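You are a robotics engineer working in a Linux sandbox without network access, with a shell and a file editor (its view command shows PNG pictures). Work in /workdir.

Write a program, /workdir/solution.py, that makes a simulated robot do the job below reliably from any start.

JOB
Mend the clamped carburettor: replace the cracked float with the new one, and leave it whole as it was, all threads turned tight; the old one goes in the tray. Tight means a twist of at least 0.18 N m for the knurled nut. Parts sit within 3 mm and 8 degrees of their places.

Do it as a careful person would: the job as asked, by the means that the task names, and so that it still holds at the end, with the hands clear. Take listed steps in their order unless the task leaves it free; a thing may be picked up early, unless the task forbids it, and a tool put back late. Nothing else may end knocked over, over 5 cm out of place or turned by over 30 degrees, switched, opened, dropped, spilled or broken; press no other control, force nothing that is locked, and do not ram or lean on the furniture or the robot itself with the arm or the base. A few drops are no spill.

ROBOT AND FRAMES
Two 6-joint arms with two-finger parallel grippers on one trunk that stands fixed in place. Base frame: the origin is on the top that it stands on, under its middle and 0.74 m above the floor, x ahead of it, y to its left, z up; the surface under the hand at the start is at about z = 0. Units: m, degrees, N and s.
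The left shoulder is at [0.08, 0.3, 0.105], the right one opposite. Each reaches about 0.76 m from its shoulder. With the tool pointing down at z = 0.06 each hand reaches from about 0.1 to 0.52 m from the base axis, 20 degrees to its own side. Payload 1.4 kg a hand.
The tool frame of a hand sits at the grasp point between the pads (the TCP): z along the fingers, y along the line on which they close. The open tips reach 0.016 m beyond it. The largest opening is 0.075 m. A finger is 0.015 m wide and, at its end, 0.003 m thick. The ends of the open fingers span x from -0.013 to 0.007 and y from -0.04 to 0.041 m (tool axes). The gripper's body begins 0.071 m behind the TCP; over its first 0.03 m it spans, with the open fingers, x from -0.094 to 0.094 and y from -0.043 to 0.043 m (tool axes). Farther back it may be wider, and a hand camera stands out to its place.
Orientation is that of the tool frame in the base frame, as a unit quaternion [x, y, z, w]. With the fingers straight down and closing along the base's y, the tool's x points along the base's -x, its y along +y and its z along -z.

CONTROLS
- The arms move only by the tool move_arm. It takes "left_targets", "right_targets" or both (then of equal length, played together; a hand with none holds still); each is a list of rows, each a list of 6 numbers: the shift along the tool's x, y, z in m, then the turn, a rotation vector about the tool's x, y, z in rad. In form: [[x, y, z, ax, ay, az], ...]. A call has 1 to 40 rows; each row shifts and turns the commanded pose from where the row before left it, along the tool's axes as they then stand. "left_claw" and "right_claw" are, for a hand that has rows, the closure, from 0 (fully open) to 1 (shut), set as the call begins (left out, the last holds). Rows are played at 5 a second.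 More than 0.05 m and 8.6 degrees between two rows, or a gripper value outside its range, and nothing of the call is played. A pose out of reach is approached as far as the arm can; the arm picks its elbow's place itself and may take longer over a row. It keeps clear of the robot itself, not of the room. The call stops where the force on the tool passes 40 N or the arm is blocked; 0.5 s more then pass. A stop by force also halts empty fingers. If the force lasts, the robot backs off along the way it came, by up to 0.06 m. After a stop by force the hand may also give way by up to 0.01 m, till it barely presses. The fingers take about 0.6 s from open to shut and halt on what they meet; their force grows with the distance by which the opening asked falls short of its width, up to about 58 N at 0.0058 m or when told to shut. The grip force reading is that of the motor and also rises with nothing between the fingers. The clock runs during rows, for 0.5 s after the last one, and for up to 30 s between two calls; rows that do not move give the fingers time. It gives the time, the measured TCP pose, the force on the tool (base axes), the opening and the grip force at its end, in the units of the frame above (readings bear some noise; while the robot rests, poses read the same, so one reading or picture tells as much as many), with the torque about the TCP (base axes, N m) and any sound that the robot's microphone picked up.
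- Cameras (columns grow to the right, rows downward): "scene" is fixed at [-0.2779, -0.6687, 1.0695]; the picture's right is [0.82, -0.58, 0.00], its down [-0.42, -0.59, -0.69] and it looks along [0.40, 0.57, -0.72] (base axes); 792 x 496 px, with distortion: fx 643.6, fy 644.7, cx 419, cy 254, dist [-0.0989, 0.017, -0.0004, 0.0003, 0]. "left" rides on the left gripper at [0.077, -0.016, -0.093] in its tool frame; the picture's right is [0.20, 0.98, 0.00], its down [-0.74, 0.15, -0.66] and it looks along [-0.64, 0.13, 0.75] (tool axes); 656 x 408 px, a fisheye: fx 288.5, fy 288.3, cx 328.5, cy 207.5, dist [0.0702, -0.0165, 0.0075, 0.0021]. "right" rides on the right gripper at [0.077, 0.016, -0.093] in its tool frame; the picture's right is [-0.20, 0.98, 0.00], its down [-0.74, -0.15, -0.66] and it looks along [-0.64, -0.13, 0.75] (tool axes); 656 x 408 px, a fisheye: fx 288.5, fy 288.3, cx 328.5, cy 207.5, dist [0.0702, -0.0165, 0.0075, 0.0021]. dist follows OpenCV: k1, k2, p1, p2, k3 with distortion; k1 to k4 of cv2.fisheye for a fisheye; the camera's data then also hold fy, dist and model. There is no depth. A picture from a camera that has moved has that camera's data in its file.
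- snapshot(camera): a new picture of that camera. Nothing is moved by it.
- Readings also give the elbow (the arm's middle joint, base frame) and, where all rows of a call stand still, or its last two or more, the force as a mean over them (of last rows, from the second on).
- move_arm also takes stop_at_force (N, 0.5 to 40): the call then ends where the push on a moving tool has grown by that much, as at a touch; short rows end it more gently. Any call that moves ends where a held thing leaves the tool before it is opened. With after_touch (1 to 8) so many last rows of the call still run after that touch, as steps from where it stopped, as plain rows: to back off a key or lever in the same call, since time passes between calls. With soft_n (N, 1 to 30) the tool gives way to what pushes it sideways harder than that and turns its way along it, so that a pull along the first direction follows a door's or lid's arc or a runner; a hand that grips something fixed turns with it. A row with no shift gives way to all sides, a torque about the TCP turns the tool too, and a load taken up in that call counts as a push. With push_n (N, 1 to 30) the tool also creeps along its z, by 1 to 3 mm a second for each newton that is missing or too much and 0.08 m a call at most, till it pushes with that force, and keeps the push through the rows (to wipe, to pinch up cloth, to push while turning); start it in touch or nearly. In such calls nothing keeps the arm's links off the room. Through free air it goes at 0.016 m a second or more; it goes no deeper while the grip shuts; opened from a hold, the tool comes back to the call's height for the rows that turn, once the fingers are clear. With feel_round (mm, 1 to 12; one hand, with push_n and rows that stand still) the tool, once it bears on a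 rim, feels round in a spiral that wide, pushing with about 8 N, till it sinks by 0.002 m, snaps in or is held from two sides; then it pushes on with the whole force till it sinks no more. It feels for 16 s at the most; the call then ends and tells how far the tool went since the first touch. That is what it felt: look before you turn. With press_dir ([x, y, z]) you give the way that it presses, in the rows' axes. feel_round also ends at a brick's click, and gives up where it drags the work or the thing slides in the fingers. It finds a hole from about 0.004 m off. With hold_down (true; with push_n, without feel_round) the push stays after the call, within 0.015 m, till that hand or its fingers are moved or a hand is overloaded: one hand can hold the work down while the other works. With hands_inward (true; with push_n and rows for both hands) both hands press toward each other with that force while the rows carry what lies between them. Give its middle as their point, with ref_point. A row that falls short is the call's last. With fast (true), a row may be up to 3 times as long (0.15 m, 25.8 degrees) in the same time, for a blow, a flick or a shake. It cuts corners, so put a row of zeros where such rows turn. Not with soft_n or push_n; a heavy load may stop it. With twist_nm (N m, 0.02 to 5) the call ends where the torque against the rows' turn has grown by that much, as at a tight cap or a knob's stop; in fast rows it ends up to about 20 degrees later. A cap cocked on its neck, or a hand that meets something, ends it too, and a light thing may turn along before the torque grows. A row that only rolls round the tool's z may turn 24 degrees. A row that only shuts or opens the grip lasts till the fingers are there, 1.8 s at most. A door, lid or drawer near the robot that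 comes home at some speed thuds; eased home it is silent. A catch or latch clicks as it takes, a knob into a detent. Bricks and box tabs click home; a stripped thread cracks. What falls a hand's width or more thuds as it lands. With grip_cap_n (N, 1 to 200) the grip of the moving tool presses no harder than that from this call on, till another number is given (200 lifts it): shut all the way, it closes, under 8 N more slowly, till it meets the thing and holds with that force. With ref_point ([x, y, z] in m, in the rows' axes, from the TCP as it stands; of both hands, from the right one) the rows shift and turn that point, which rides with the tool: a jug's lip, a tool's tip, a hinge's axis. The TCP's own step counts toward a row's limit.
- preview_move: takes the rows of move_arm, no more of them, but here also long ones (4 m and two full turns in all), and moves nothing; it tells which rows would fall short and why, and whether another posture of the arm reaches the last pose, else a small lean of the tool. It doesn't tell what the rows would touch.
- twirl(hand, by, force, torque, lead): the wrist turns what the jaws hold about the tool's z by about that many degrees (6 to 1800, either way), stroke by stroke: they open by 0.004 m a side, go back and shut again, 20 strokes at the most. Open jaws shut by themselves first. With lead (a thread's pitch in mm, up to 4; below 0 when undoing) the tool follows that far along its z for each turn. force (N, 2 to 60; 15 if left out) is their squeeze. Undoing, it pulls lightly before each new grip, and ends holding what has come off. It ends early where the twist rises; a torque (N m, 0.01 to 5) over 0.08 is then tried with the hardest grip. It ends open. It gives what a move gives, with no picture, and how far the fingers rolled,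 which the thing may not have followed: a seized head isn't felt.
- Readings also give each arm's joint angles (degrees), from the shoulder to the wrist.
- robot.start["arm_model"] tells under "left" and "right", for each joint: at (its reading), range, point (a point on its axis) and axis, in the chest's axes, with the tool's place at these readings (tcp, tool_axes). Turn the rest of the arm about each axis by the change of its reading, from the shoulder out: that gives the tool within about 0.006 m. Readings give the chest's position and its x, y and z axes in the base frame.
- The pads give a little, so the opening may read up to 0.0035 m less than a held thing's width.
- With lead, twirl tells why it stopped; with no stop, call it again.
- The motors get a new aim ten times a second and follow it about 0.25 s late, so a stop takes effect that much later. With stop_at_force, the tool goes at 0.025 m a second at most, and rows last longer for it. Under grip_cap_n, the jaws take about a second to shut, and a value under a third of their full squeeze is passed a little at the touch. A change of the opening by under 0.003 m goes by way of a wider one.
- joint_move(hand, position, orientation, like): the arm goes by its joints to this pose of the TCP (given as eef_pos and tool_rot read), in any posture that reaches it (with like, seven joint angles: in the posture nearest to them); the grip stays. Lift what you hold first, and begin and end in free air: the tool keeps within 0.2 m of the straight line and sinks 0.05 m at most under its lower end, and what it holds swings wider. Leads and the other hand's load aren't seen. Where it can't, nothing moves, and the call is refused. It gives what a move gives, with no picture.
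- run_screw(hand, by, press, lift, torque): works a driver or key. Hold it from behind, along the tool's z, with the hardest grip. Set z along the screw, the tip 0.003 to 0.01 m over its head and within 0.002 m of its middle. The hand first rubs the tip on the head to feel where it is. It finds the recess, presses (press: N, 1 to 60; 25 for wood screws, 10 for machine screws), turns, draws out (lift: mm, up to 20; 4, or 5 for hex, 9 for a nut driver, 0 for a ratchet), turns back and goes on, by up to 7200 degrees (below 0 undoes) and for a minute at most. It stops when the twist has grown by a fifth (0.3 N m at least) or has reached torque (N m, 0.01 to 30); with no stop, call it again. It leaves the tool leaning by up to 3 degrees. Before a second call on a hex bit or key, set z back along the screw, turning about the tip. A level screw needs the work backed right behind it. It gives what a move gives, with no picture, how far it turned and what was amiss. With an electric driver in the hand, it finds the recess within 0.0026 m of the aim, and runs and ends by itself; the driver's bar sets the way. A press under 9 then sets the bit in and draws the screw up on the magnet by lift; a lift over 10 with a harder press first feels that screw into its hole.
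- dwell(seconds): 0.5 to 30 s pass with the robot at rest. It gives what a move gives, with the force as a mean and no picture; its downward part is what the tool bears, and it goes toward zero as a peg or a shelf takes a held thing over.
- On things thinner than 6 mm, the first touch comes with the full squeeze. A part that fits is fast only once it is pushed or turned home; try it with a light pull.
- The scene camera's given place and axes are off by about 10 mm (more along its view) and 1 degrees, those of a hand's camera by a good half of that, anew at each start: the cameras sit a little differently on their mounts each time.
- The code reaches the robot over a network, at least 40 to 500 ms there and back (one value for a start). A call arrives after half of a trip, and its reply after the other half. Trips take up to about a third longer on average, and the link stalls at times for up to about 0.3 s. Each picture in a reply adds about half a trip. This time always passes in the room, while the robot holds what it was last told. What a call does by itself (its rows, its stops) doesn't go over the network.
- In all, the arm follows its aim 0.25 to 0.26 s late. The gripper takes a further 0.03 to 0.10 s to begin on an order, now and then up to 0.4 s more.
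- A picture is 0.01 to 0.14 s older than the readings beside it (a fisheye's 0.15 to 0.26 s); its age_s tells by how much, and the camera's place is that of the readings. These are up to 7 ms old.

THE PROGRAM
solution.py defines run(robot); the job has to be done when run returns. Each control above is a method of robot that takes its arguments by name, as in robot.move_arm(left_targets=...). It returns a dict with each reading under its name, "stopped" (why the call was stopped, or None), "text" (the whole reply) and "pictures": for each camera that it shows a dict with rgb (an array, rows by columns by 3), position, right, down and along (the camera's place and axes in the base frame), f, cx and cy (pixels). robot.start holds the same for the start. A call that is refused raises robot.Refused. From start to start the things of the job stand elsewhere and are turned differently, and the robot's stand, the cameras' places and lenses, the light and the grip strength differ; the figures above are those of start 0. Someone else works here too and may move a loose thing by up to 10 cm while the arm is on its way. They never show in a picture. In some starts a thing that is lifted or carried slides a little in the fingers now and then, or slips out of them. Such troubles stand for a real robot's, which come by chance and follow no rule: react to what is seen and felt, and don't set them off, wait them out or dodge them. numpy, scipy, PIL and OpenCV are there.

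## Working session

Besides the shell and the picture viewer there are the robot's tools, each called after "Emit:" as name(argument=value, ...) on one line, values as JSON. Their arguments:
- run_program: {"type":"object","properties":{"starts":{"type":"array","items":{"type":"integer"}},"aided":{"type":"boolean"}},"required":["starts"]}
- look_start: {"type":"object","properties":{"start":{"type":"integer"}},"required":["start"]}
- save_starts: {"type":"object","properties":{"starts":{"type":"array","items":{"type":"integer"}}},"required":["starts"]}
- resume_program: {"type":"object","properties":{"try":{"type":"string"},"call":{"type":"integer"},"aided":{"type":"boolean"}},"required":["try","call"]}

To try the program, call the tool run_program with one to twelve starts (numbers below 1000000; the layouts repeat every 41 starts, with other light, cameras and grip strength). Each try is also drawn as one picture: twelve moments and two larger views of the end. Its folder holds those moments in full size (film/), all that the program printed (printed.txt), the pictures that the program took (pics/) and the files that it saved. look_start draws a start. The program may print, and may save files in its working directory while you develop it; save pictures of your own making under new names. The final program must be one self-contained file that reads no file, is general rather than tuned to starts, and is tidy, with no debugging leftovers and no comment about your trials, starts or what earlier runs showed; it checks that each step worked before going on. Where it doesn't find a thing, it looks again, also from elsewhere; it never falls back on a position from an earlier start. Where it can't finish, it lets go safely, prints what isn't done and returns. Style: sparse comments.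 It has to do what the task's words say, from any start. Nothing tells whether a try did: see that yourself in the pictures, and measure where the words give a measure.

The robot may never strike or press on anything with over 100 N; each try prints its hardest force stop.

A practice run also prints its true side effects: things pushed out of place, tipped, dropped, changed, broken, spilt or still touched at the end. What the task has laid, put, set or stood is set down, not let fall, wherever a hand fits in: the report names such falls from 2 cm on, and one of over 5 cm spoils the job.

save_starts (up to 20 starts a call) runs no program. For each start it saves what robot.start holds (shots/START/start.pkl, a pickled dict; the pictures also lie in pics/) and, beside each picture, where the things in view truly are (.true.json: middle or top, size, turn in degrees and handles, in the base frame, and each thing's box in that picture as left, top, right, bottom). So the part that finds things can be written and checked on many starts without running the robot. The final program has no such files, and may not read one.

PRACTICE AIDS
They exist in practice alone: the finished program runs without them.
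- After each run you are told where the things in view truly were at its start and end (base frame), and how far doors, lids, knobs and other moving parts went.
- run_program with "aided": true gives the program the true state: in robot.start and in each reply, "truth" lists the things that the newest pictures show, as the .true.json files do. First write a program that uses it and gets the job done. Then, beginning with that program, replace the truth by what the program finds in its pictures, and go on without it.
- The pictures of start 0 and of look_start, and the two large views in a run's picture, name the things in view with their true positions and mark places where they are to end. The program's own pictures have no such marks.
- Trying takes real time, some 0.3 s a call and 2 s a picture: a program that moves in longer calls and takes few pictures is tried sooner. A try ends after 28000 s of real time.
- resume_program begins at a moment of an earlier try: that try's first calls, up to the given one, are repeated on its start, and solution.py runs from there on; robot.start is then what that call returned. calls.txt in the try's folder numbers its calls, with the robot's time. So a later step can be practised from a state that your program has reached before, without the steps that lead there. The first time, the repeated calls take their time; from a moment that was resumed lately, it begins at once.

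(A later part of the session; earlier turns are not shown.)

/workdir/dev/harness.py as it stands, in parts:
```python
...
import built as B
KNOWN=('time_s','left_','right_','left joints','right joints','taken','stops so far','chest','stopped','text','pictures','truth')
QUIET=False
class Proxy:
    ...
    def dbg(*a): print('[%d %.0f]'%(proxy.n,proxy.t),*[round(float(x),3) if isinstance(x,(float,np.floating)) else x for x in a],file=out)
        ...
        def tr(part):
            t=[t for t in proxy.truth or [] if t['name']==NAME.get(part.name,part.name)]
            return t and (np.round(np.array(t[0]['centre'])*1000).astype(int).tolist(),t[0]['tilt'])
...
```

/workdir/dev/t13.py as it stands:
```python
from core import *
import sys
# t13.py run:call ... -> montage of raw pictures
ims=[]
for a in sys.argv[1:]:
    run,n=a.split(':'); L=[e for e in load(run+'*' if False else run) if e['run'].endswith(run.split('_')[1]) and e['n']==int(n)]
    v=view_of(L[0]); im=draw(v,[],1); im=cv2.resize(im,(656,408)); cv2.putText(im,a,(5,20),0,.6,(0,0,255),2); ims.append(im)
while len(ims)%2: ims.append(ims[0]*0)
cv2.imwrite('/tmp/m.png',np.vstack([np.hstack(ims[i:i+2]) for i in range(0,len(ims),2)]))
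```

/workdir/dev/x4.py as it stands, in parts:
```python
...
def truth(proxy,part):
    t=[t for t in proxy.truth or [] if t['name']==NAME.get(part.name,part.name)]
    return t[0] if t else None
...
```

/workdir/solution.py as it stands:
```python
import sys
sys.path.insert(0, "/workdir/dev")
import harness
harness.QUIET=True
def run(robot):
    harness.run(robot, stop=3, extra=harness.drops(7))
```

```bash
cd /workdir; sed -i "s/KNOWN=('time_s',/KNOWN=('every row','time_s',/" dev/harness.py; cat > dev/tr.sh <<'E'
#!/bin/bash
# tr.sh run from to name-prefix : short trace of one part's handling
awk -v a=$2 -v b=$3 '{c=substr($1,2)+0} c>=a && c<=b' /workdir/runs/$1/dbg.txt | grep -E '>>>|plan|REPLY|park|truth|shut|spotted|lower|hole|grasp' | grep -v -E 'every row|thud' | sed -E "/truth/{s/.*\] +truth.*($4\[[^]]*\]T*[0-9]*).*/  true \1/; /truth/d}; s/Trying again: //; s/REPLY //" | awk '/true/{if($0==last) next; last=$0} {print}' | cut -c1-${5:-130}
E
chmod +x dev/tr.sh; dev/tr.sh 030_start78 734 830 knurl | head -36; cd dev; python t13.py 030_start78:213 030_start78:217 030_start78:220 030_start78:742
```

```text
  true knurl[205, 303, -5]T90
[734 2285] spotted nut 0.642 [199.45 308.85  17.5 ]
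[734 2285] hole 0.815 0.534
[735 2285] plan nut -91.501 -38.0 [-0.03 -1.    0.02]
[738 2296] spotted nut 0.724 [198.77 300.98  -4.38]
[739 2296] plan nut -91.819 0.0 [ 0.03  1.   -0.02]
[742 2301] spotted nut 0.58 False
[742 2301] >>> the nut has been moved.
[745 2308] spotted nut 0.58 False
[751 2316] spotted nut 0.58 False
[754 2323] spotted nut 0.58 False
[757 2331] spotted nut 0.592 [203.04 305.87   9.31]
[757 2331] >>> the nut was not where it had been.
[760 2340] spotted nut 0.58 False
[766 2349] spotted nut 0.58 False
[769 2355] spotted nut 0.619 [203.33 308.16   7.57]
[769 2355] >>> the nut was not where it had been.
[772 2363] spotted nut 0.58 False
[778 2373] spotted nut 0.609 [203.43 308.94   6.15]
[778 2373] >>> the nut was not where it had been.
[781 2380] spotted nut 0.591 [203.6  306.72   6.97]
[782 2380] plan nut 87.654 0.0 [0.04 1.   0.  ]
[785 2389] spotted nut 0.58 False
[785 2389] >>> the nut has been moved.
[788 2396] spotted nut 0.58 False
[794 2405] spotted nut 0.58 False
[797 2412] spotted nut 0.58 False
[800 2420] spotted nut 0.58 False
[803 2428] spotted nut 0.58 False
[806 2435] spotted nut 0.591 [87.   88.58 18.42]
[806 2435] >>> the nut was not where it had been.
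[809 2445] spotted nut 0.58 False
[815 2460] spotted nut 0.58 False
[818 2467] spotted nut 0.58 False
[821 2478] spotted nut 0.58 False
[824 2491] spotted nut 0.58 False
```

View /tmp/m.png

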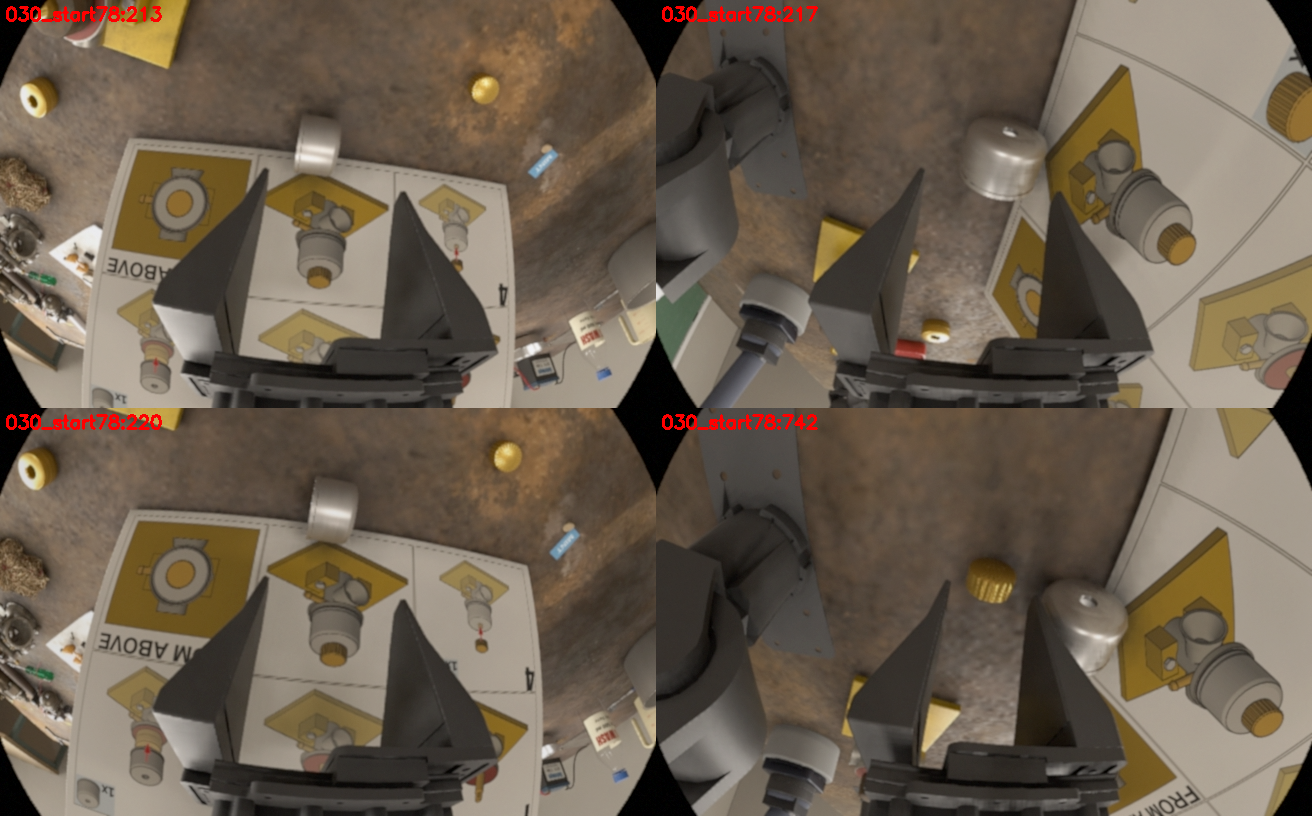

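```bash
cd /workdir/dev; cat mkset.py t29.py t30.py | cut -c1-260
```

```text
from core import *
import sys,collections
NAME={'nut':'knurled nut','cup':'float cup','cracked float':'cracked float','new float':'new float'}
out=[]
for r in sys.argv[1:]:
  for e in load(r):
    if e['kind']!='hand' or not e['truth'] or e['carb'] is None: continue
    tr={t['name']:t for t in e['truth']}
    for p,n in NAME.items():
        t=tr.get(n)
        if not t or e['load']==p or p in e['mounted']: continue
        if e.get('fallen',{}).get(p,(False,))[0] or t['tilt']>5:
            out.append(dict(e,target=p,t=t))
pickle.dump(out,open('/tmp/fallen.pkl','wb'))
c=collections.Counter((e['run'],e['target'],tuple(np.round(np.array(e['t']['centre'])*200).astype(int)*5),int(round(e['t']['tilt']/10)*10)) for e in out)
for k,v in c.items(): print(k[0],k[1],[int(x) for x in k[2]],k[3],v)
print(len(out))
from core import *
import core,sys,time,collections
from t24 import bench,NAME
from multiprocessing import Pool
# t29.py fallen|perched|plain [filters]: replay of scan on logged pictures
def job(e):
    t=e['t']; c=np.array(t['centre']); b,P=bench(e); b.arms=[]; part=P[e['target']]; part.fallen=e['mode']!='plain'; part.duds=[]; v=view_of(e)
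    vis=v.shows(v.pixels(inv(v.T),c+lathe((part.radius*1000,0)))).mean()
    log=[]; core.dbg=lambda *a: log.append(a)
    class A: tool=e['tool']; look=lambda:v
    close=e['tool'][2,3]<.11 and dist(c,e['tool'][:3,3])<.06
    t0=time.time()
    if e['mode']=='plain': T=b.scan(A,part,e['around'],e['half']); close=e['half']<.05
    else: T=b.scan(A,part,c[:2]+[.004,-.003] if close else e['tool'][:2,3],.03 if close else .18)
    val=[a[2] for a in log if a[0]=='spotted'] or [max([a[-1] for a in log if a[0]=='perched'] or [0])]
    return dict(run=e['run'],n=e['n'],part=part.name,tilt=t['tilt'],vis=vis,close=close,inside=np.abs(c[:2]-e['tool'][:2,3]).max()<(.19 if c[2]<.05 else .05),T=T,err=T is not None and dist(part.centre(T),c),got=T is not None and angle(T[:3,2],UP)/DEG,
        val=val[0],time=time.time()-t0,log=log,c=c,dz=T is not None and (part.centre(T)[2]-c[2])*1000)
def show(r):
    d=abs(r['got']-r['tilt']); d=min(d,abs(180-r['got']-r['tilt'])) if 'float' in r['part'] else d
    verdict=('miss' if r['inside'] and r['vis']>.6 else 'none') if r['T'] is None else 'FALSE' if r['err']>.035 else 'pose' if d>14 else 'ok'
    return verdict,'%s %s:%d %s T%d got %d vis %.2f %s val %.2f %.0fs'%(verdict,r['run'],r['n'],r['part'],r['tilt'],r['got'],r['vis'],'close' if r['close'] else '',r['val'],r['time'])
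if __name__=='__main__':
    mode=sys.argv[1]; seen=set(); E=[]
    if mode=='plain':
        S=[]
        for e in sum([load(r) for r in sys.argv[2:]],[]):
            if e['kind']=='hand' and e['caller']=='scan' and e.get('half') and not e['fallen'][e['part']][0]:
                t=[t for t in e['truth'] if t['name']==NAME.get(e['part'],e['part'])]
                if t: S.append(dict(e,target=e['part'],t=t[0]))
    else: S=[e for e in pickle.load(open('/tmp/fallen.pkl','rb')) if len(sys.argv)<3 or any(a in '%s:%d:'%(e['run'],e['n']) for a in sys.argv[2:])]
    for e in S:
        c=np.array(e['t']['centre']); key=(e['run'],e['target'],tuple((c*200).round()),tuple((e['tool'][:3,3]*30).round()))
        if key in seen or (c[2]>.05)!=(mode=='perched') or (mode=='perched' and dist(c,e['tool'][:3,3])>.06) or dist(c,e['tool'][:3,3])>.3 and len(E)%3: continue
        seen.add(key); E.append(dict(e,mode=mode))
    print(mode,len(E),flush=True)
    R=Pool(2).map(job,E,1); pickle.dump(R,open(f'/tmp/R_{mode}.pkl','wb'))
    print(collections.Counter(show(r)[0] for r in R),'ok values',np.percentile([r['val'] for r in R if show(r)[0]=='ok'],[0,5,25,50]),'time',np.percentile([r['time'] for r in R],[50,100]))
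    for r in R:
        if show(r)[0] not in('ok','none'): print(show(r)[1])
from core import *
import core,sys
from t24 import bench
S=pickle.load(open('/tmp/fallen.pkl','rb'))
core.dbg=lambda *a: a[0]=="hole" and print(*a)
ims=[]
for a in sys.argv[1:]:
    run,n=a.split(':'); e=[e for e in S if e['run']==run and e['n']==int(n)][0]
    b,P=bench(e); part=P[e['target']]; part.fallen=True; v=view_of(e); c=np.array(e['t']['centre']); t=e['t']['tilt']
    H=part.strays(v,grid(c[:2],.028,.028)); 
    fits=list(part.fits(v,H[0][1]))
    f=fits[0] if t<45 else fits[1] if t>135 else best(fits[2:])
    part.top(v,v.T@f.T); uv=fitpts(f); print(a,part.name,t,f.support,np.array(f.shares),part.centre(v.T@f.T)*1000,c*1000)
    sc=int(np.clip(250/np.ptp(uv,axis=0).max(),2,8))
    ims.append(np.vstack([around(draw(v,[],sc),uv,sc,160),around(draw(v,[(uv,(0,0,255))],sc),uv,sc,160)]))
rows=[np.hstack((ims[i:i+5]+[ims[0]*0]*5)[:5]) for i in range(0,len(ims),5)]
cv2.imwrite('/tmp/m.png',np.vstack(rows))
```

```bash
cd /workdir/dev; sed -i 's/H=part.strays(v,grid(c\[:2\],.028,.028)); /H=part.strays(v,grid(c[:2],.014,.014),.014)/; s/print(a,part.name,t,f.support,np.array(f.shares),part.centre(v.T@f.T)\*1000,c\*1000)/print(a,part.name,t,round(H[0][0],2),round(f.support,2),np.array(f.shares),part.centre(v.T@f.T)*1000,(v.T@f.T)[:3,2],c*1000,np.array([part.merit(g) for g in fits]))/; s/run,n=a.split(.:.); e=\[e for e in S if e\[.run.\]==run and e\[.n.\]==int(n)\]\[0\]/run,n,p=a.split(":"); e=[e for e in S if e["run"]==run and e["n"]==int(n) and e["target"].startswith(p)][0]/' t30.py; OMP_NUM_THREADS=1 python mkset.py 020 021 022 023 024 025 027 030 | tail -1; python t30.py 030_start78:213:cup 030_start78:217:cup 030_start78:220:cup 030_start78:193:cup 030_start78:197:cup 030_start78:730:nut 030_start78:734:nut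 030_start78:738:nut 030_start78:742:nut 030_start78:745:nut | grep -v hole
```

```text
1129
030_start78:213:cup cup 90 0.57 0.88 [0.88] [250.23 297.78  24.04] [-0.01  1.    0.01] [254. 294.  26.] [0.32 0.28 0.73 0.71 0.29 0.34]
030_start78:217:cup cup 90 0.4 0.55 [0.59 0.85 0.45] [250.69 294.1   24.48] [0.01 1.   0.05] [254. 294.  26.] [0.31 0.31 0.45 0.43 0.41 0.41]
030_start78:220:cup cup 90 0.57 0.93 [0.93] [250.04 297.13  24.77] [-0.02  1.    0.  ] [254. 294.  26.] [0.29 0.26 0.75 0.63 0.37 0.34]
030_start78:193:cup cup 90 0.65 0.67 [0.83 0.32 0.83] [253.37 188.44  23.54] [1.   0.03 0.01] [256. 193.  26.] [0.38 0.36 0.57 0.66 0.49 0.49]
030_start78:197:cup cup 90 0.61 0.7 [0.68 0.42 0.77] [256.6  190.73  23.64] [-0.99 -0.11  0.07] [256. 193.  26.] [0.31 0.32 0.6  0.59 0.34 0.31]
030_start78:730:nut nut 90 0.61 0.85 [0.85] [202.73 306.04   9.67] [0.06 1.   0.  ] [205. 303.  13.] [0.35 0.36 0.74 0.68 0.59 0.74]
030_start78:734:nut nut 90 0.47 0.8 [0.85 0.81 0.75] [199.2  307.85  16.33] [ 0.05  1.   -0.02] [205. 303.  13.] [0.43 0.34 0.65 0.63 0.38 0.3 ]
030_start78:738:nut nut 90 0.59 0.81 [0.81] [198.62 299.2   16.22] [-0.04 -1.   -0.04] [205. 303.  13.] [0.28 0.36 0.67 0.67 0.27 0.65]
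030_start78:742:nut nut 90 0.41 0.77 [0.83 0.71] [200.06 301.49  15.45] [0.04 1.   0.03] [205. 303.  13.] [0.42 0.37 0.58 0.41 0.39 0.33]
030_start78:745:nut nut 90 0.6 0.87 [0.87] [204.22 307.98   5.99] [-0.06 -1.   -0.02] [205. 303.  13.] [0.35 0.33 0.73 0.71 0.58 0.68]
```

View /tmp/m.png

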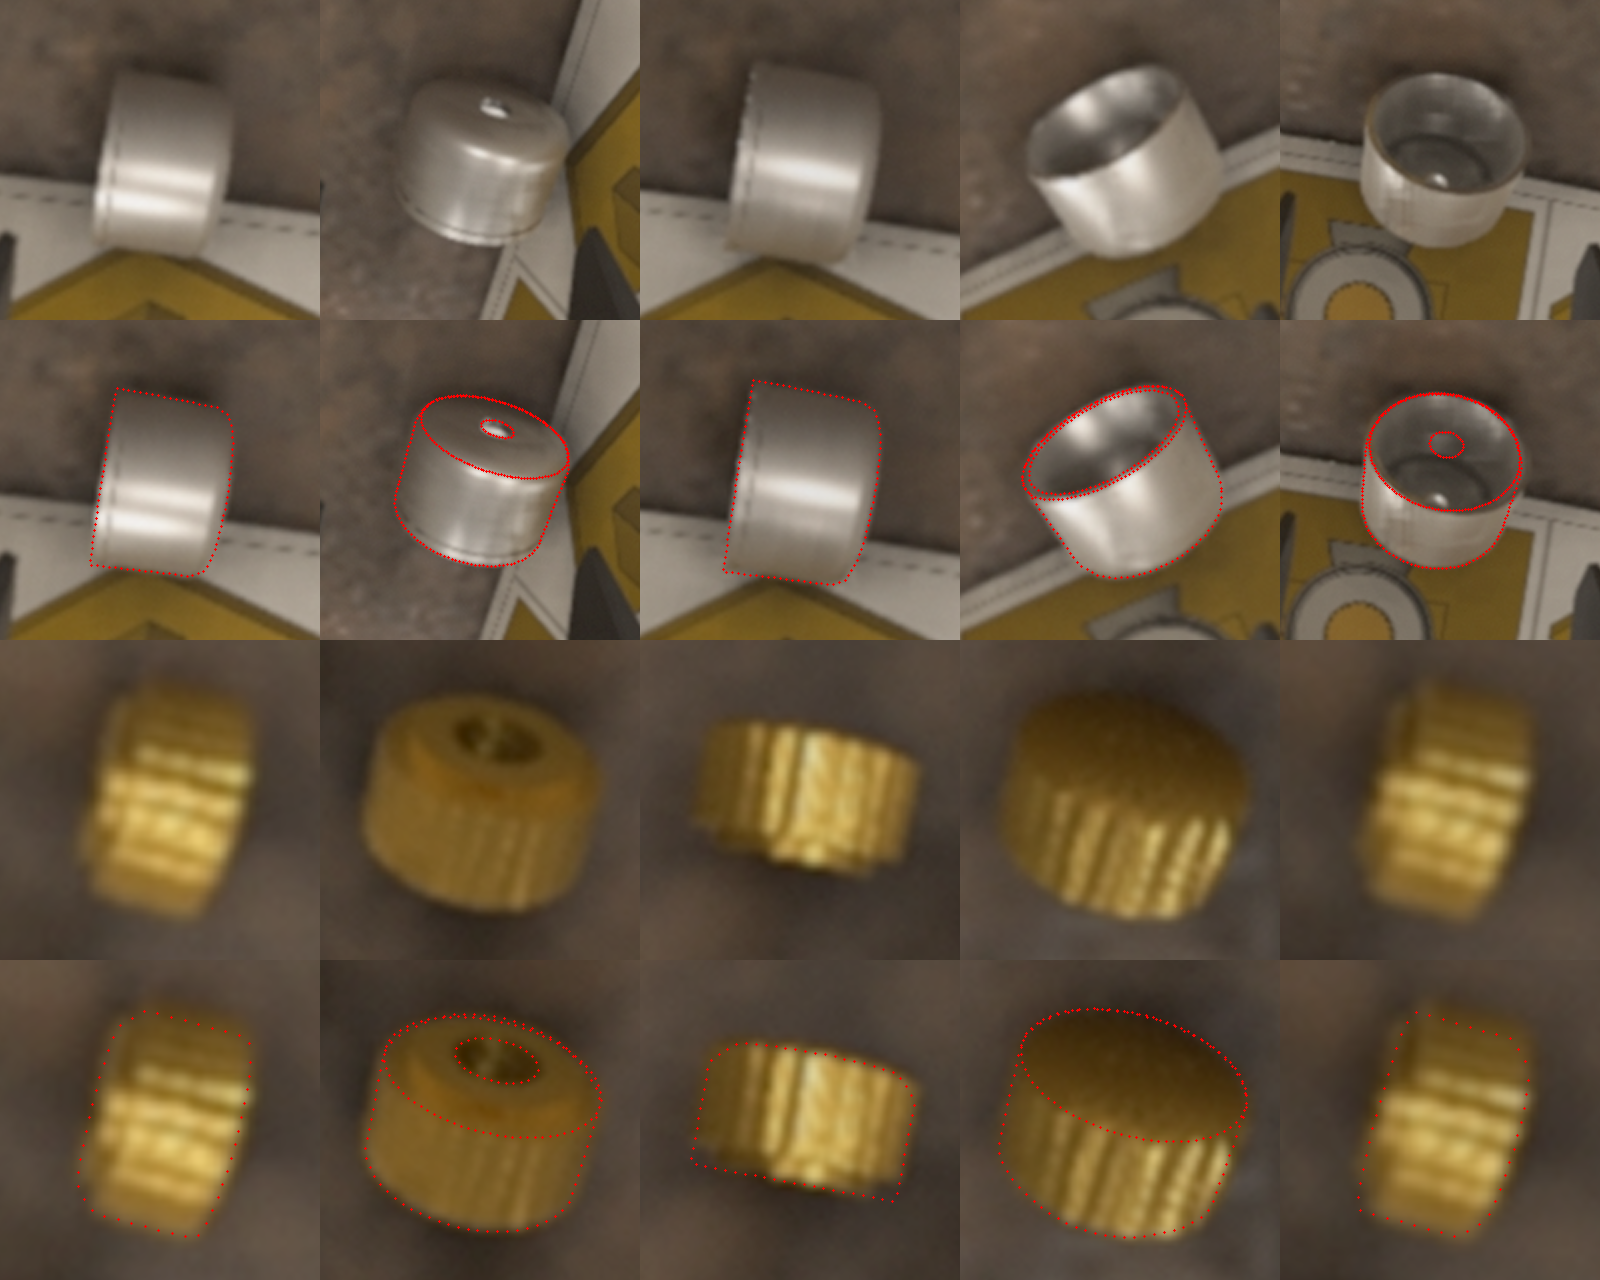

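```bash
cd /workdir; wc -l src/*.py; ls dev; cat dev/build.sh dev/final.sh dev/tr.sh dev/sum.sh
```

```text
  140 src/a_geometry.py
  186 src/b_view.py
   39 src/c_models.py
  249 src/d_search.py
  228 src/e_arm.py
  422 src/f_bench.py
  246 src/g_job.py
  237 src/h_job.py
 1747 total
__pycache__
a1.py
an2.py
an3.py
build.sh
built.py
core.py
dev1.py
dims.py
e2.py
e3.py
ed.py
fallback1.py
final.sh
fing.pkl
fing2.pkl
fingers.py
fingers2.py
harness.py
kin0.py
m1.py
mkset.py
mont.py
shapes0.py
src_v18
src_v22
src_v25
src_v26
st.py
state.pkl
state2.pkl
sum.sh
t1.py
t10.py
t11.py
t12.py
t13.py
t14.py
t15.py
t16.py
t17.py
t18.py
t19.py
t2.py
t20.py
t21.py
t22.py
t23.py
t24.py
t25.py
t26.py
t27.py
t28.py
t29.py
t3.py
t30.py
t31.py
t32.py
t33.py
t34.py
t35.py
t4.py
t5.py
t6.py
t7.py
t8.py
t9.py
tr.sh
vis0.py
x1.py
x2.py
x3.py
x4.py
#!/bin/bash
# build.sh 'args of harness.run' : development solution.py
cd /workdir; cat src/[a-z]_*.py > dev/built.py
printf 'import sys\nsys.path.insert(0, "/workdir/dev")\nimport harness\n%s\ndef run(robot):\n    harness.run(robot%s)\n' "$2" "$1" > solution.py
python -c "import ast;ast.parse(open('dev/built.py').read())"
#!/bin/bash
# clean self-contained solution.py
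cd /workdir; cat src/[a-z]_*.py | grep -v -E '^\s*dbg(_view|_follow|_held)?\(' > solution.py
python -c "import ast;ast.parse(open('solution.py').read())"; grep -n dbg solution.py; python -m pyflakes solution.py 2>&1 | head -20; wc solution.py
#!/bin/bash
# tr.sh run from to name-prefix : short trace of one part's handling
awk -v a=$2 -v b=$3 '{c=substr($1,2)+0} c>=a && c<=b' /workdir/runs/$1/dbg.txt | grep -E '>>>|plan|REPLY|park|truth|shut|spotted|lower|hole|grasp' | grep -v -E 'every row|thud' | sed -E "/truth/{s/.*\] +truth.*($4\[[^]]*\]T*[0-9]*).*/  true \1/; /truth/d}; s/Trying again: //; s/REPLY //" | awk '/true/{if($0==last) next; last=$0} {print}' | cut -c1-${5:-130}
#!/bin/bash
# sum.sh run_start [from call] [lines]
grep -E '>>>|INJECT|plan|truth|REPLY|gauge|grasp|shut|park|lower|pull|entry|seat|circled|nut down' /workdir/runs/$1/dbg.txt | awk -v n=${2:-0} '{c=substr($1,2)+0} c>=n' | sed 's/tray\[[^]]*\]//; s/; the commanded pose is now the measured one//' | awk '/truth/{k=$0; sub(/^[^]]*\]/,"",k); if(k==last) next; last=k} {print}' | head -${3:-40} | cut -c1-170
```

```bash
cd /workdir; cat src/a_geometry.py src/b_view.py src/c_models.py
```

```text
"""Replace the float of the clamped carburettor.

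Each hand camera is calibrated against its own fingers, and the arm's joint offsets against
the carburettor. Parts are located by fitting their outlines to the pictures.
"""
from contextlib import suppress
from itertools import product

import cv2
import numpy as np
from scipy.optimize import least_squares
from scipy.spatial.transform import Rotation

MM = 0.001
DEG = np.pi / 180
UP = np.array([0.0, 0.0, 1.0])


class Setback(Exception):
    """A step went wrong, and may be tried again."""


class Blocked(Setback):
    """An arm did not get where it was sent."""


class GiveUp(Exception):
    """The job cannot be carried on."""


# ---------------------------------------------------------------- geometry

def pose(R=None, p=(0, 0, 0)):
    T = np.eye(4)
    if R is not None:
        T[:3, :3] = R
    T[:3, 3] = p
    return T


def inv(T):
    return pose(T[:3, :3].T, -T[:3, :3].T @ T[:3, 3])


def rot(v):
    return cv2.Rodrigues(np.array(v, float))[0]


def rotvec(R):
    return Rotation.from_matrix(R).as_rotvec()


def apply(T, P):
    return np.asarray(P) @ T[:3, :3].T + T[:3, 3]


def nudge(T, x):
    return T @ pose(rot(x[3:]), x[:3])


def difference(A, B):
    D = inv(A) @ B
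    return np.r_[D[:3, 3], rotvec(D[:3, :3])]


def shifted(T, d):
    return pose(T[:3, :3], T[:3, 3] + d)


def farther(T, factor):
    return pose(T[:3, :3], T[:3, 3] * factor)


def rolled(T, turn):
    return T @ pose(rot(UP * turn))


def upright(xy, z=0.0, yaw=0.0):
    return pose(rot(UP * yaw), [xy[0], xy[1], z])


def down(xy, z, yaw, tilt=0.0):
    """Tool pose with the fingers down and the camera looking along yaw; a tilt swings the fingers that way."""
    return upright(xy, z, yaw) @ pose(rot([0, np.pi - tilt, 0]))


def backed(T, distance):
    return T @ pose(None, -UP * distance)


def pointing(yaw, lean=np.pi / 2):
    return np.array([np.cos(yaw) * np.sin(lean), np.sin(yaw) * np.sin(lean), np.cos(lean)])


def leaning(axis, yaw):
    """How far an axis leans from upright towards a heading."""
    return np.arctan2(axis @ pointing(yaw), axis[2])


def heading(T):
    return np.arctan2(-T[0, 1], T[1, 1])


def angle(a, b):
    return float(np.arccos(np.clip(np.dot(a, b), -1, 1)))


def wrap(a):
    return (a + np.pi) % (2 * np.pi) - np.pi


def unit(v):
    return v / (np.linalg.norm(v, axis=-1, keepdims=True) + 1e-12)


def dist(a, b):
    return float(np.hypot(a[0] - b[0], a[1] - b[1]))


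def line(A, B, step, turn=7 * DEG):
    v, d = rotvec(A[:3, :3].T @ B[:3, :3]), B[:3, 3] - A[:3, 3]
    n = int(max(1, np.ceil(np.linalg.norm(d) / step), np.ceil(np.linalg.norm(v) / turn)))
    return [pose(A[:3, :3] @ rot(v * k / n), A[:3, 3] + d * k / n) for k in range(1, n + 1)]


def join(poses, step):
    """Steps through some poses, without those that would stand still."""
    return [T for A, B in zip(poses, poses[1:]) if np.abs(A - B).max() > 1e-6 for T in line(A, B, step)]


def lathe(*profile):
    """Points of a solid of revolution, from (radius, height) pairs in mm."""
    a = np.linspace(0, 2 * np.pi, 72, endpoint=False)
    return np.vstack([np.c_[r * np.cos(a), r * np.sin(a), np.full(len(a), z)] for r, z in profile]) * MM


def box(length, width, bottom, top):
    return np.array([(x * length / 2, y * width / 2, z)
                     for x in (-1, 1) for y in (-1, 1) for z in (bottom, top)]) * MM


# ---------------------------------------------------------------- pictures

def sample(image, uv):
    uv = np.asarray(uv, np.float32)
    return cv2.remap(image, uv[..., 0], uv[..., 1], cv2.INTER_LINEAR, borderMode=cv2.BORDER_REPLICATE)


class View:
    """A picture with its lens, its place (T) and a few colour channels."""

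    def __init__(self, picture):
        rgb = np.asarray(picture['rgb'])[..., :3].astype(np.float32)
        self.size = np.array(rgb.shape[1::-1])
        self.f = np.array([picture['f'], picture.get('fy', picture['f'])])
        self.centre = np.array([picture['cx'], picture['cy']])
        self.k = np.array(picture.get('dist', np.zeros(5)), float)
        self.fisheye = picture.get('model') == 'fisheye'
        axes = np.array([picture['right'], picture['down'], picture['along']]).T
        self.T = pose(Rotation.from_matrix(axes).as_matrix(), picture['position'])
        self.rgb = rgb
        r, g, b = np.moveaxis(rgb, 2, 0)
        total = r + g + b + 30
        self.channels = {'colour': rgb * 0.6, 'yellow': (r + g) / 2 - b, 'red': r - g, 'light': total / 3,
                         'gold': 300 * (g - b) / total, 'scarlet': 300 * (r + b - 2 * g) / total,
                         'pale': 60 * np.log(b + 25), 'dark': -60 * np.log(np.maximum(1.3 * r - 0.3 * b, 0) + 25)}
        self.hidden = np.zeros(rgb.shape[:2], np.uint8)

    def project(self, P):
        P, k = np.asarray(P, float), self.k
        if self.fisheye:
            r = np.hypot(P[..., 0], P[..., 1]) + 1e-12
            t = np.minimum(np.arctan2(r, P[..., 2]), 1.6)
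            u = t * t
            xy = P[..., :2] * (t * (1 + u * (k[0] + u * (k[1] + u * (k[2] + u * k[3])))) / r)[..., None]
        else:
            depth = np.maximum(P[..., 2], 1e-3)
            x, y = P[..., 0] / depth, P[..., 1] / depth
            u = np.minimum(x * x + y * y, 2.0)
            g = 1 + u * (k[0] + u * (k[1] + u * k[4]))
            xy = np.stack([x * g + 2 * k[2] * x * y + k[3] * (u + 2 * x * x),
                           y * g + k[2] * (u + 2 * y * y) + 2 * k[3] * x * y], -1)
        return np.clip(xy * self.f + self.centre, -4000, 4000)

    def pixels(self, T, P):
        return self.project(apply(T, P))

    def rays(self, uv):
        uv = np.asarray(uv, float).reshape(-1, 1, 2)
        K = np.array([[self.f[0], 0, self.centre[0]], [0, self.f[1], self.centre[1]], [0, 0, 1]])
        undistort = cv2.fisheye.undistortPoints if self.fisheye else cv2.undistortPoints
        xy = undistort(uv, K, self.k).reshape(-1, 2)
        return unit(np.c_[xy, np.ones(len(xy))])

    def shows(self, uv, mask=None):
        mask = self.hidden if mask is None else mask
        ij = np.round(uv).astype(int)
        inside = ((ij > 3) & (ij < self.size - 4)).all(-1)
        if self.fisheye:
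            inside &= np.linalg.norm((uv - self.centre) / self.f, axis=-1) < 1.15
        ij = np.clip(ij, 0, self.size - 1)
        return inside & (mask[ij[..., 1], ij[..., 0]] == 0)

    def corners(self, T, solid):
        C = apply(T, solid)
        flat = C[:, :2] / np.maximum(C[:, 2:], 5 * MM)
        return solid[cv2.convexHull((flat * 1000).astype(np.float32), returnPoints=False)[:, 0]]

    def trace(self, T, corners, step=2.5, closed=True):
        """Evenly spaced points along a polyline, with their normals in the picture."""
        if closed:
            corners = np.vstack([corners, corners[:1]])
        s = np.r_[0, np.cumsum(np.linalg.norm(np.diff(self.pixels(T, corners), axis=0), axis=1))]
        u = np.arange(min(step, s[-1]) / 2, s[-1] + 1e-9, step)
        before, P, after = (np.stack([np.interp(u + o, s, c) for c in corners.T], 1) for o in (-1, 0, 1))
        t = unit(self.pixels(T, after) - self.pixels(T, before))
        return P, np.c_[t[:, 1], -t[:, 0]]

    def outline(self, T, solid, step=2.5):
        return self.trace(T, self.corners(T, solid), step)

    def cover(self, mask, T, solid, grow=2):
        polygon = [np.round(self.pixels(T, self.outline(T, solid, 4)[0])).astype(np.int32)]
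        cv2.fillPoly(mask, polygon, 1)
        if grow:
            cv2.polylines(mask, polygon, True, 1, 2 * grow)
        return mask

    def edges(self, channel, uv, normal, reach):
        """Offset and strength of the best edge along each normal; one-valued channels must fall outward."""
        d = np.arange(-reach - 2, reach + 2.01, 0.5)
        across = normal[:, ::-1] * [1, -1]
        along = uv[:, None] + normal[:, None] * d[:, None]
        profile = sum(sample(self.channels[channel], along + across[:, None] * o) for o in (-1, 0, 1)) / 3
        g, d = profile[:, :-3] - profile[:, 3:], (d[:-3] + d[3:]) / 2
        g = np.linalg.norm(g, axis=2) if g.ndim == 3 else np.maximum(g, 0)
        peak = (g[:, 1:-1] >= g[:, :-2]) & (g[:, 1:-1] > g[:, 2:])
        score = np.sqrt(g[:, 1:-1]) * peak * np.exp(-0.5 * (d[1:-1] / (0.9 * reach)) ** 2)
        rows, i = np.arange(len(uv)), score.argmax(1) + 1
        left, mid, right = g[rows, i - 1], g[rows, i], g[rows, i + 1]
        offset = d[i] + 0.25 * (left - right) / np.minimum(left - 2 * mid + right, -1e-6)
        found = score.max(1) > 0
        return np.where(found, offset, 0), np.where(found, mid, 0)

    def contrast(self, channel, inside, outside):
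        key = channel + ' blurred'
        if key not in self.channels:
            self.channels[key] = cv2.GaussianBlur(self.channels[channel], (0, 0), 1.0)
        g = sample(self.channels[key], inside) - sample(self.channels[key], outside)
        return np.linalg.norm(g, axis=2) if g.ndim == 3 else g

    def agreement(self, uv, normal):
        """How well the picture's edges, of whatever contrast, run across these normals; from -1 to 1."""
        if 'slant' not in self.channels:
            smooth = cv2.GaussianBlur(self.rgb, (0, 0), 0.8)
            g = cv2.Sobel(smooth, -1, 1, 0) + 1j * cv2.Sobel(smooth, -1, 0, 1)
            slant = (g * g).sum(2) / ((np.abs(g) ** 2).sum(2) + 40 ** 2)
            self.channels['slant'] = cv2.GaussianBlur(np.dstack([slant.real, slant.imag]).astype(np.float32), (0, 0), 1.2)
        x, y = normal.T
        return (sample(self.channels['slant'], uv) * np.c_[x * x - y * y, 2 * x * y]).sum(-1)

    def roughness(self, uv):
        return np.max([self.contrast('colour', uv[None] - d, uv[None] + d) for d in np.eye(2) * 2], 0)


class Fit:
    """Pose (T, in the camera's frame) at which a model's edges lie on those of a picture."""

    def __init__(self, view, model, guess, spread, search=0, reaches=(6, 4, 3, 2, 2)):
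        self.view, self.model, self.T = view, model, guess
        self.support, self.shares, self.count, self.contrast = 0.0, [], 0, 0.0
        prior = 1 / np.asarray(spread) ** 2
        if search:
            self.slide(search)
        for reach in reaches:
            edges = self.visible()
            if sum(len(e[0]) for e in edges) < 12:
                return
            self.refine(edges, guess, prior, reach)

    def visible(self):
        edges = []
        for P, normal, channel, mask in self.model(self.view, self.T):
            keep = self.view.shows(self.view.pixels(self.T, P), mask)
            edges.append((P[keep], normal[keep], channel))
        return edges

    def slide(self, radius):
        steps = np.arange(-radius, radius + 0.1, 1.5)
        shifts = np.stack(np.meshgrid(steps, steps), -1).reshape(-1, 1, 2)
        edges = [(self.view.pixels(self.T, P), n, c) for P, n, c in self.visible() if len(P)]
        if not edges:
            return
        score = sum(np.clip(self.view.contrast(c, uv + shifts - 1.5 * n, uv + shifts + 1.5 * n), 0, 20).sum(1)
                    for uv, n, c in edges)
        score *= 1 - 0.15 * (shifts[:, 0] ** 2).sum(1) / radius ** 2
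        uv = np.vstack([e[0] for e in edges])
        self.contrast = score.max() / max(len(uv), 25)
        before, after = self.view.rays([uv.mean(0), uv.mean(0) + shifts[score.argmax(), 0]])
        self.T = pose(rot(np.cross(before, after))) @ self.T

    def refine(self, edges, guess, prior, reach):
        view = self.view
        found = [view.edges(c, view.pixels(self.T, P), n, reach) for P, n, c in edges if len(P)]
        offset, strength = (np.concatenate(a) for a in zip(*found))
        P, normal = np.vstack([e[0] for e in edges]), np.vstack([e[1] for e in edges])
        target = view.pixels(self.T, P) + normal * offset[:, None]

        def miss(T):
            return ((view.pixels(T, P) - target) * normal).sum(1)

        for _ in range(3):
            r = miss(self.T)
            J = np.array([miss(nudge(self.T, e * 1e-5)) - r for e in np.eye(6)]) / 1e-5
            weight = np.clip(strength / 12, 0, 1) / (1 + (r / (0.25 * reach)) ** 2)
            pull = J * weight @ r + prior * difference(guess, self.T)
            self.T = nudge(self.T, -np.linalg.solve(J * weight @ J.T + np.diag(prior), pull))
        hit = (np.abs(miss(self.T)) < 0.8) & (strength > 4)
        groups = np.split(hit, np.cumsum([len(e[0]) for e in edges])[:-1])
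        self.shares = [g.mean() if len(g) else 0.0 for g in groups]
        self.support, self.count = hit.mean(), len(hit)


def best(fits):
    return max(fits, key=lambda fit: fit.support)


# ---------------------------------------------------------------- shapes

# A finger's silhouette in mm: along the tool's x, outward from the pad, along the tool's z.
FINGER_BACK = np.array([(6.8, 1.8, 14), (6.7, 2.7, 10), (6.9, 4.3, 0), (7, 5.3, -6), (7.2, 6.2, -12),
                        (7.6, 10.8, -24), (8, 16.3, -38), (7.1, 22.8, -52)]) * MM
FINGER_PAD = np.array([(-49.5, 0.6, -42), (-41.8, 0.8, -29), (-31.7, 0.3, -17), (-23.6, -0.1, -7),
                       (-17.5, -0.4, 1), (-11.3, -0.4, 8), (-7.3, -0.3, 13)]) * MM
FINGER_TIP = np.array([(5.8, 0.4, 16), (5.8, 2, 16)]) * MM
FINGER_ROOT = np.array([(8, 26, -70), (8, 0, -70), (-75, 0, -70), (-75, 20, -70)]) * MM
RAIL = np.array([(0.8, -25, -69.4), (0.8, -7, -69.4)]) * MM
TIP = 0.016
TIP_CORNERS = np.array([(-7, 0, 15), (7, 0, 16)]) * MM
OPEN = 0.075


def finger(points, side, width):
    return points * [1, side, 1] + [0, side * width / 2, 0]


def gripper_model(width, far):
    """Edges of both fingers; far is the side (+1 or -1 along y) of the one farther from the camera."""
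    def model(view, T):
        lines = [(finger(FINGER_BACK, s, width), s, 3) for s in (-1, 1)]
        lines += [(finger(FINGER_TIP, s, width), s, 0.6) for s in (-1, 1)]
        lines += [(finger(FINGER_PAD, s, width), s, 3) for s in (-1, 1) if s == far or width > 0.06]
        if width > 0.07:
            lines.append((finger(RAIL, far, 0), far, 5))
        return [(*view.trace(T, P[::s], step, closed=False), 'dark', None) for P, s, step in lines]
    return model


def cover_fingers(view, T, width):
    solid = np.vstack([FINGER_BACK, FINGER_BACK * [1, 0, 1], FINGER_PAD, FINGER_TIP, FINGER_ROOT])
    for side in (-1, 1):
        for piece in (solid[:, 2] > -0.013, solid[:, 2] < -0.005):
            view.cover(view.hidden, T, finger(solid[piece], side, width))
    view.cover(view.hidden, T, box(16, 130, -100, -63))
```

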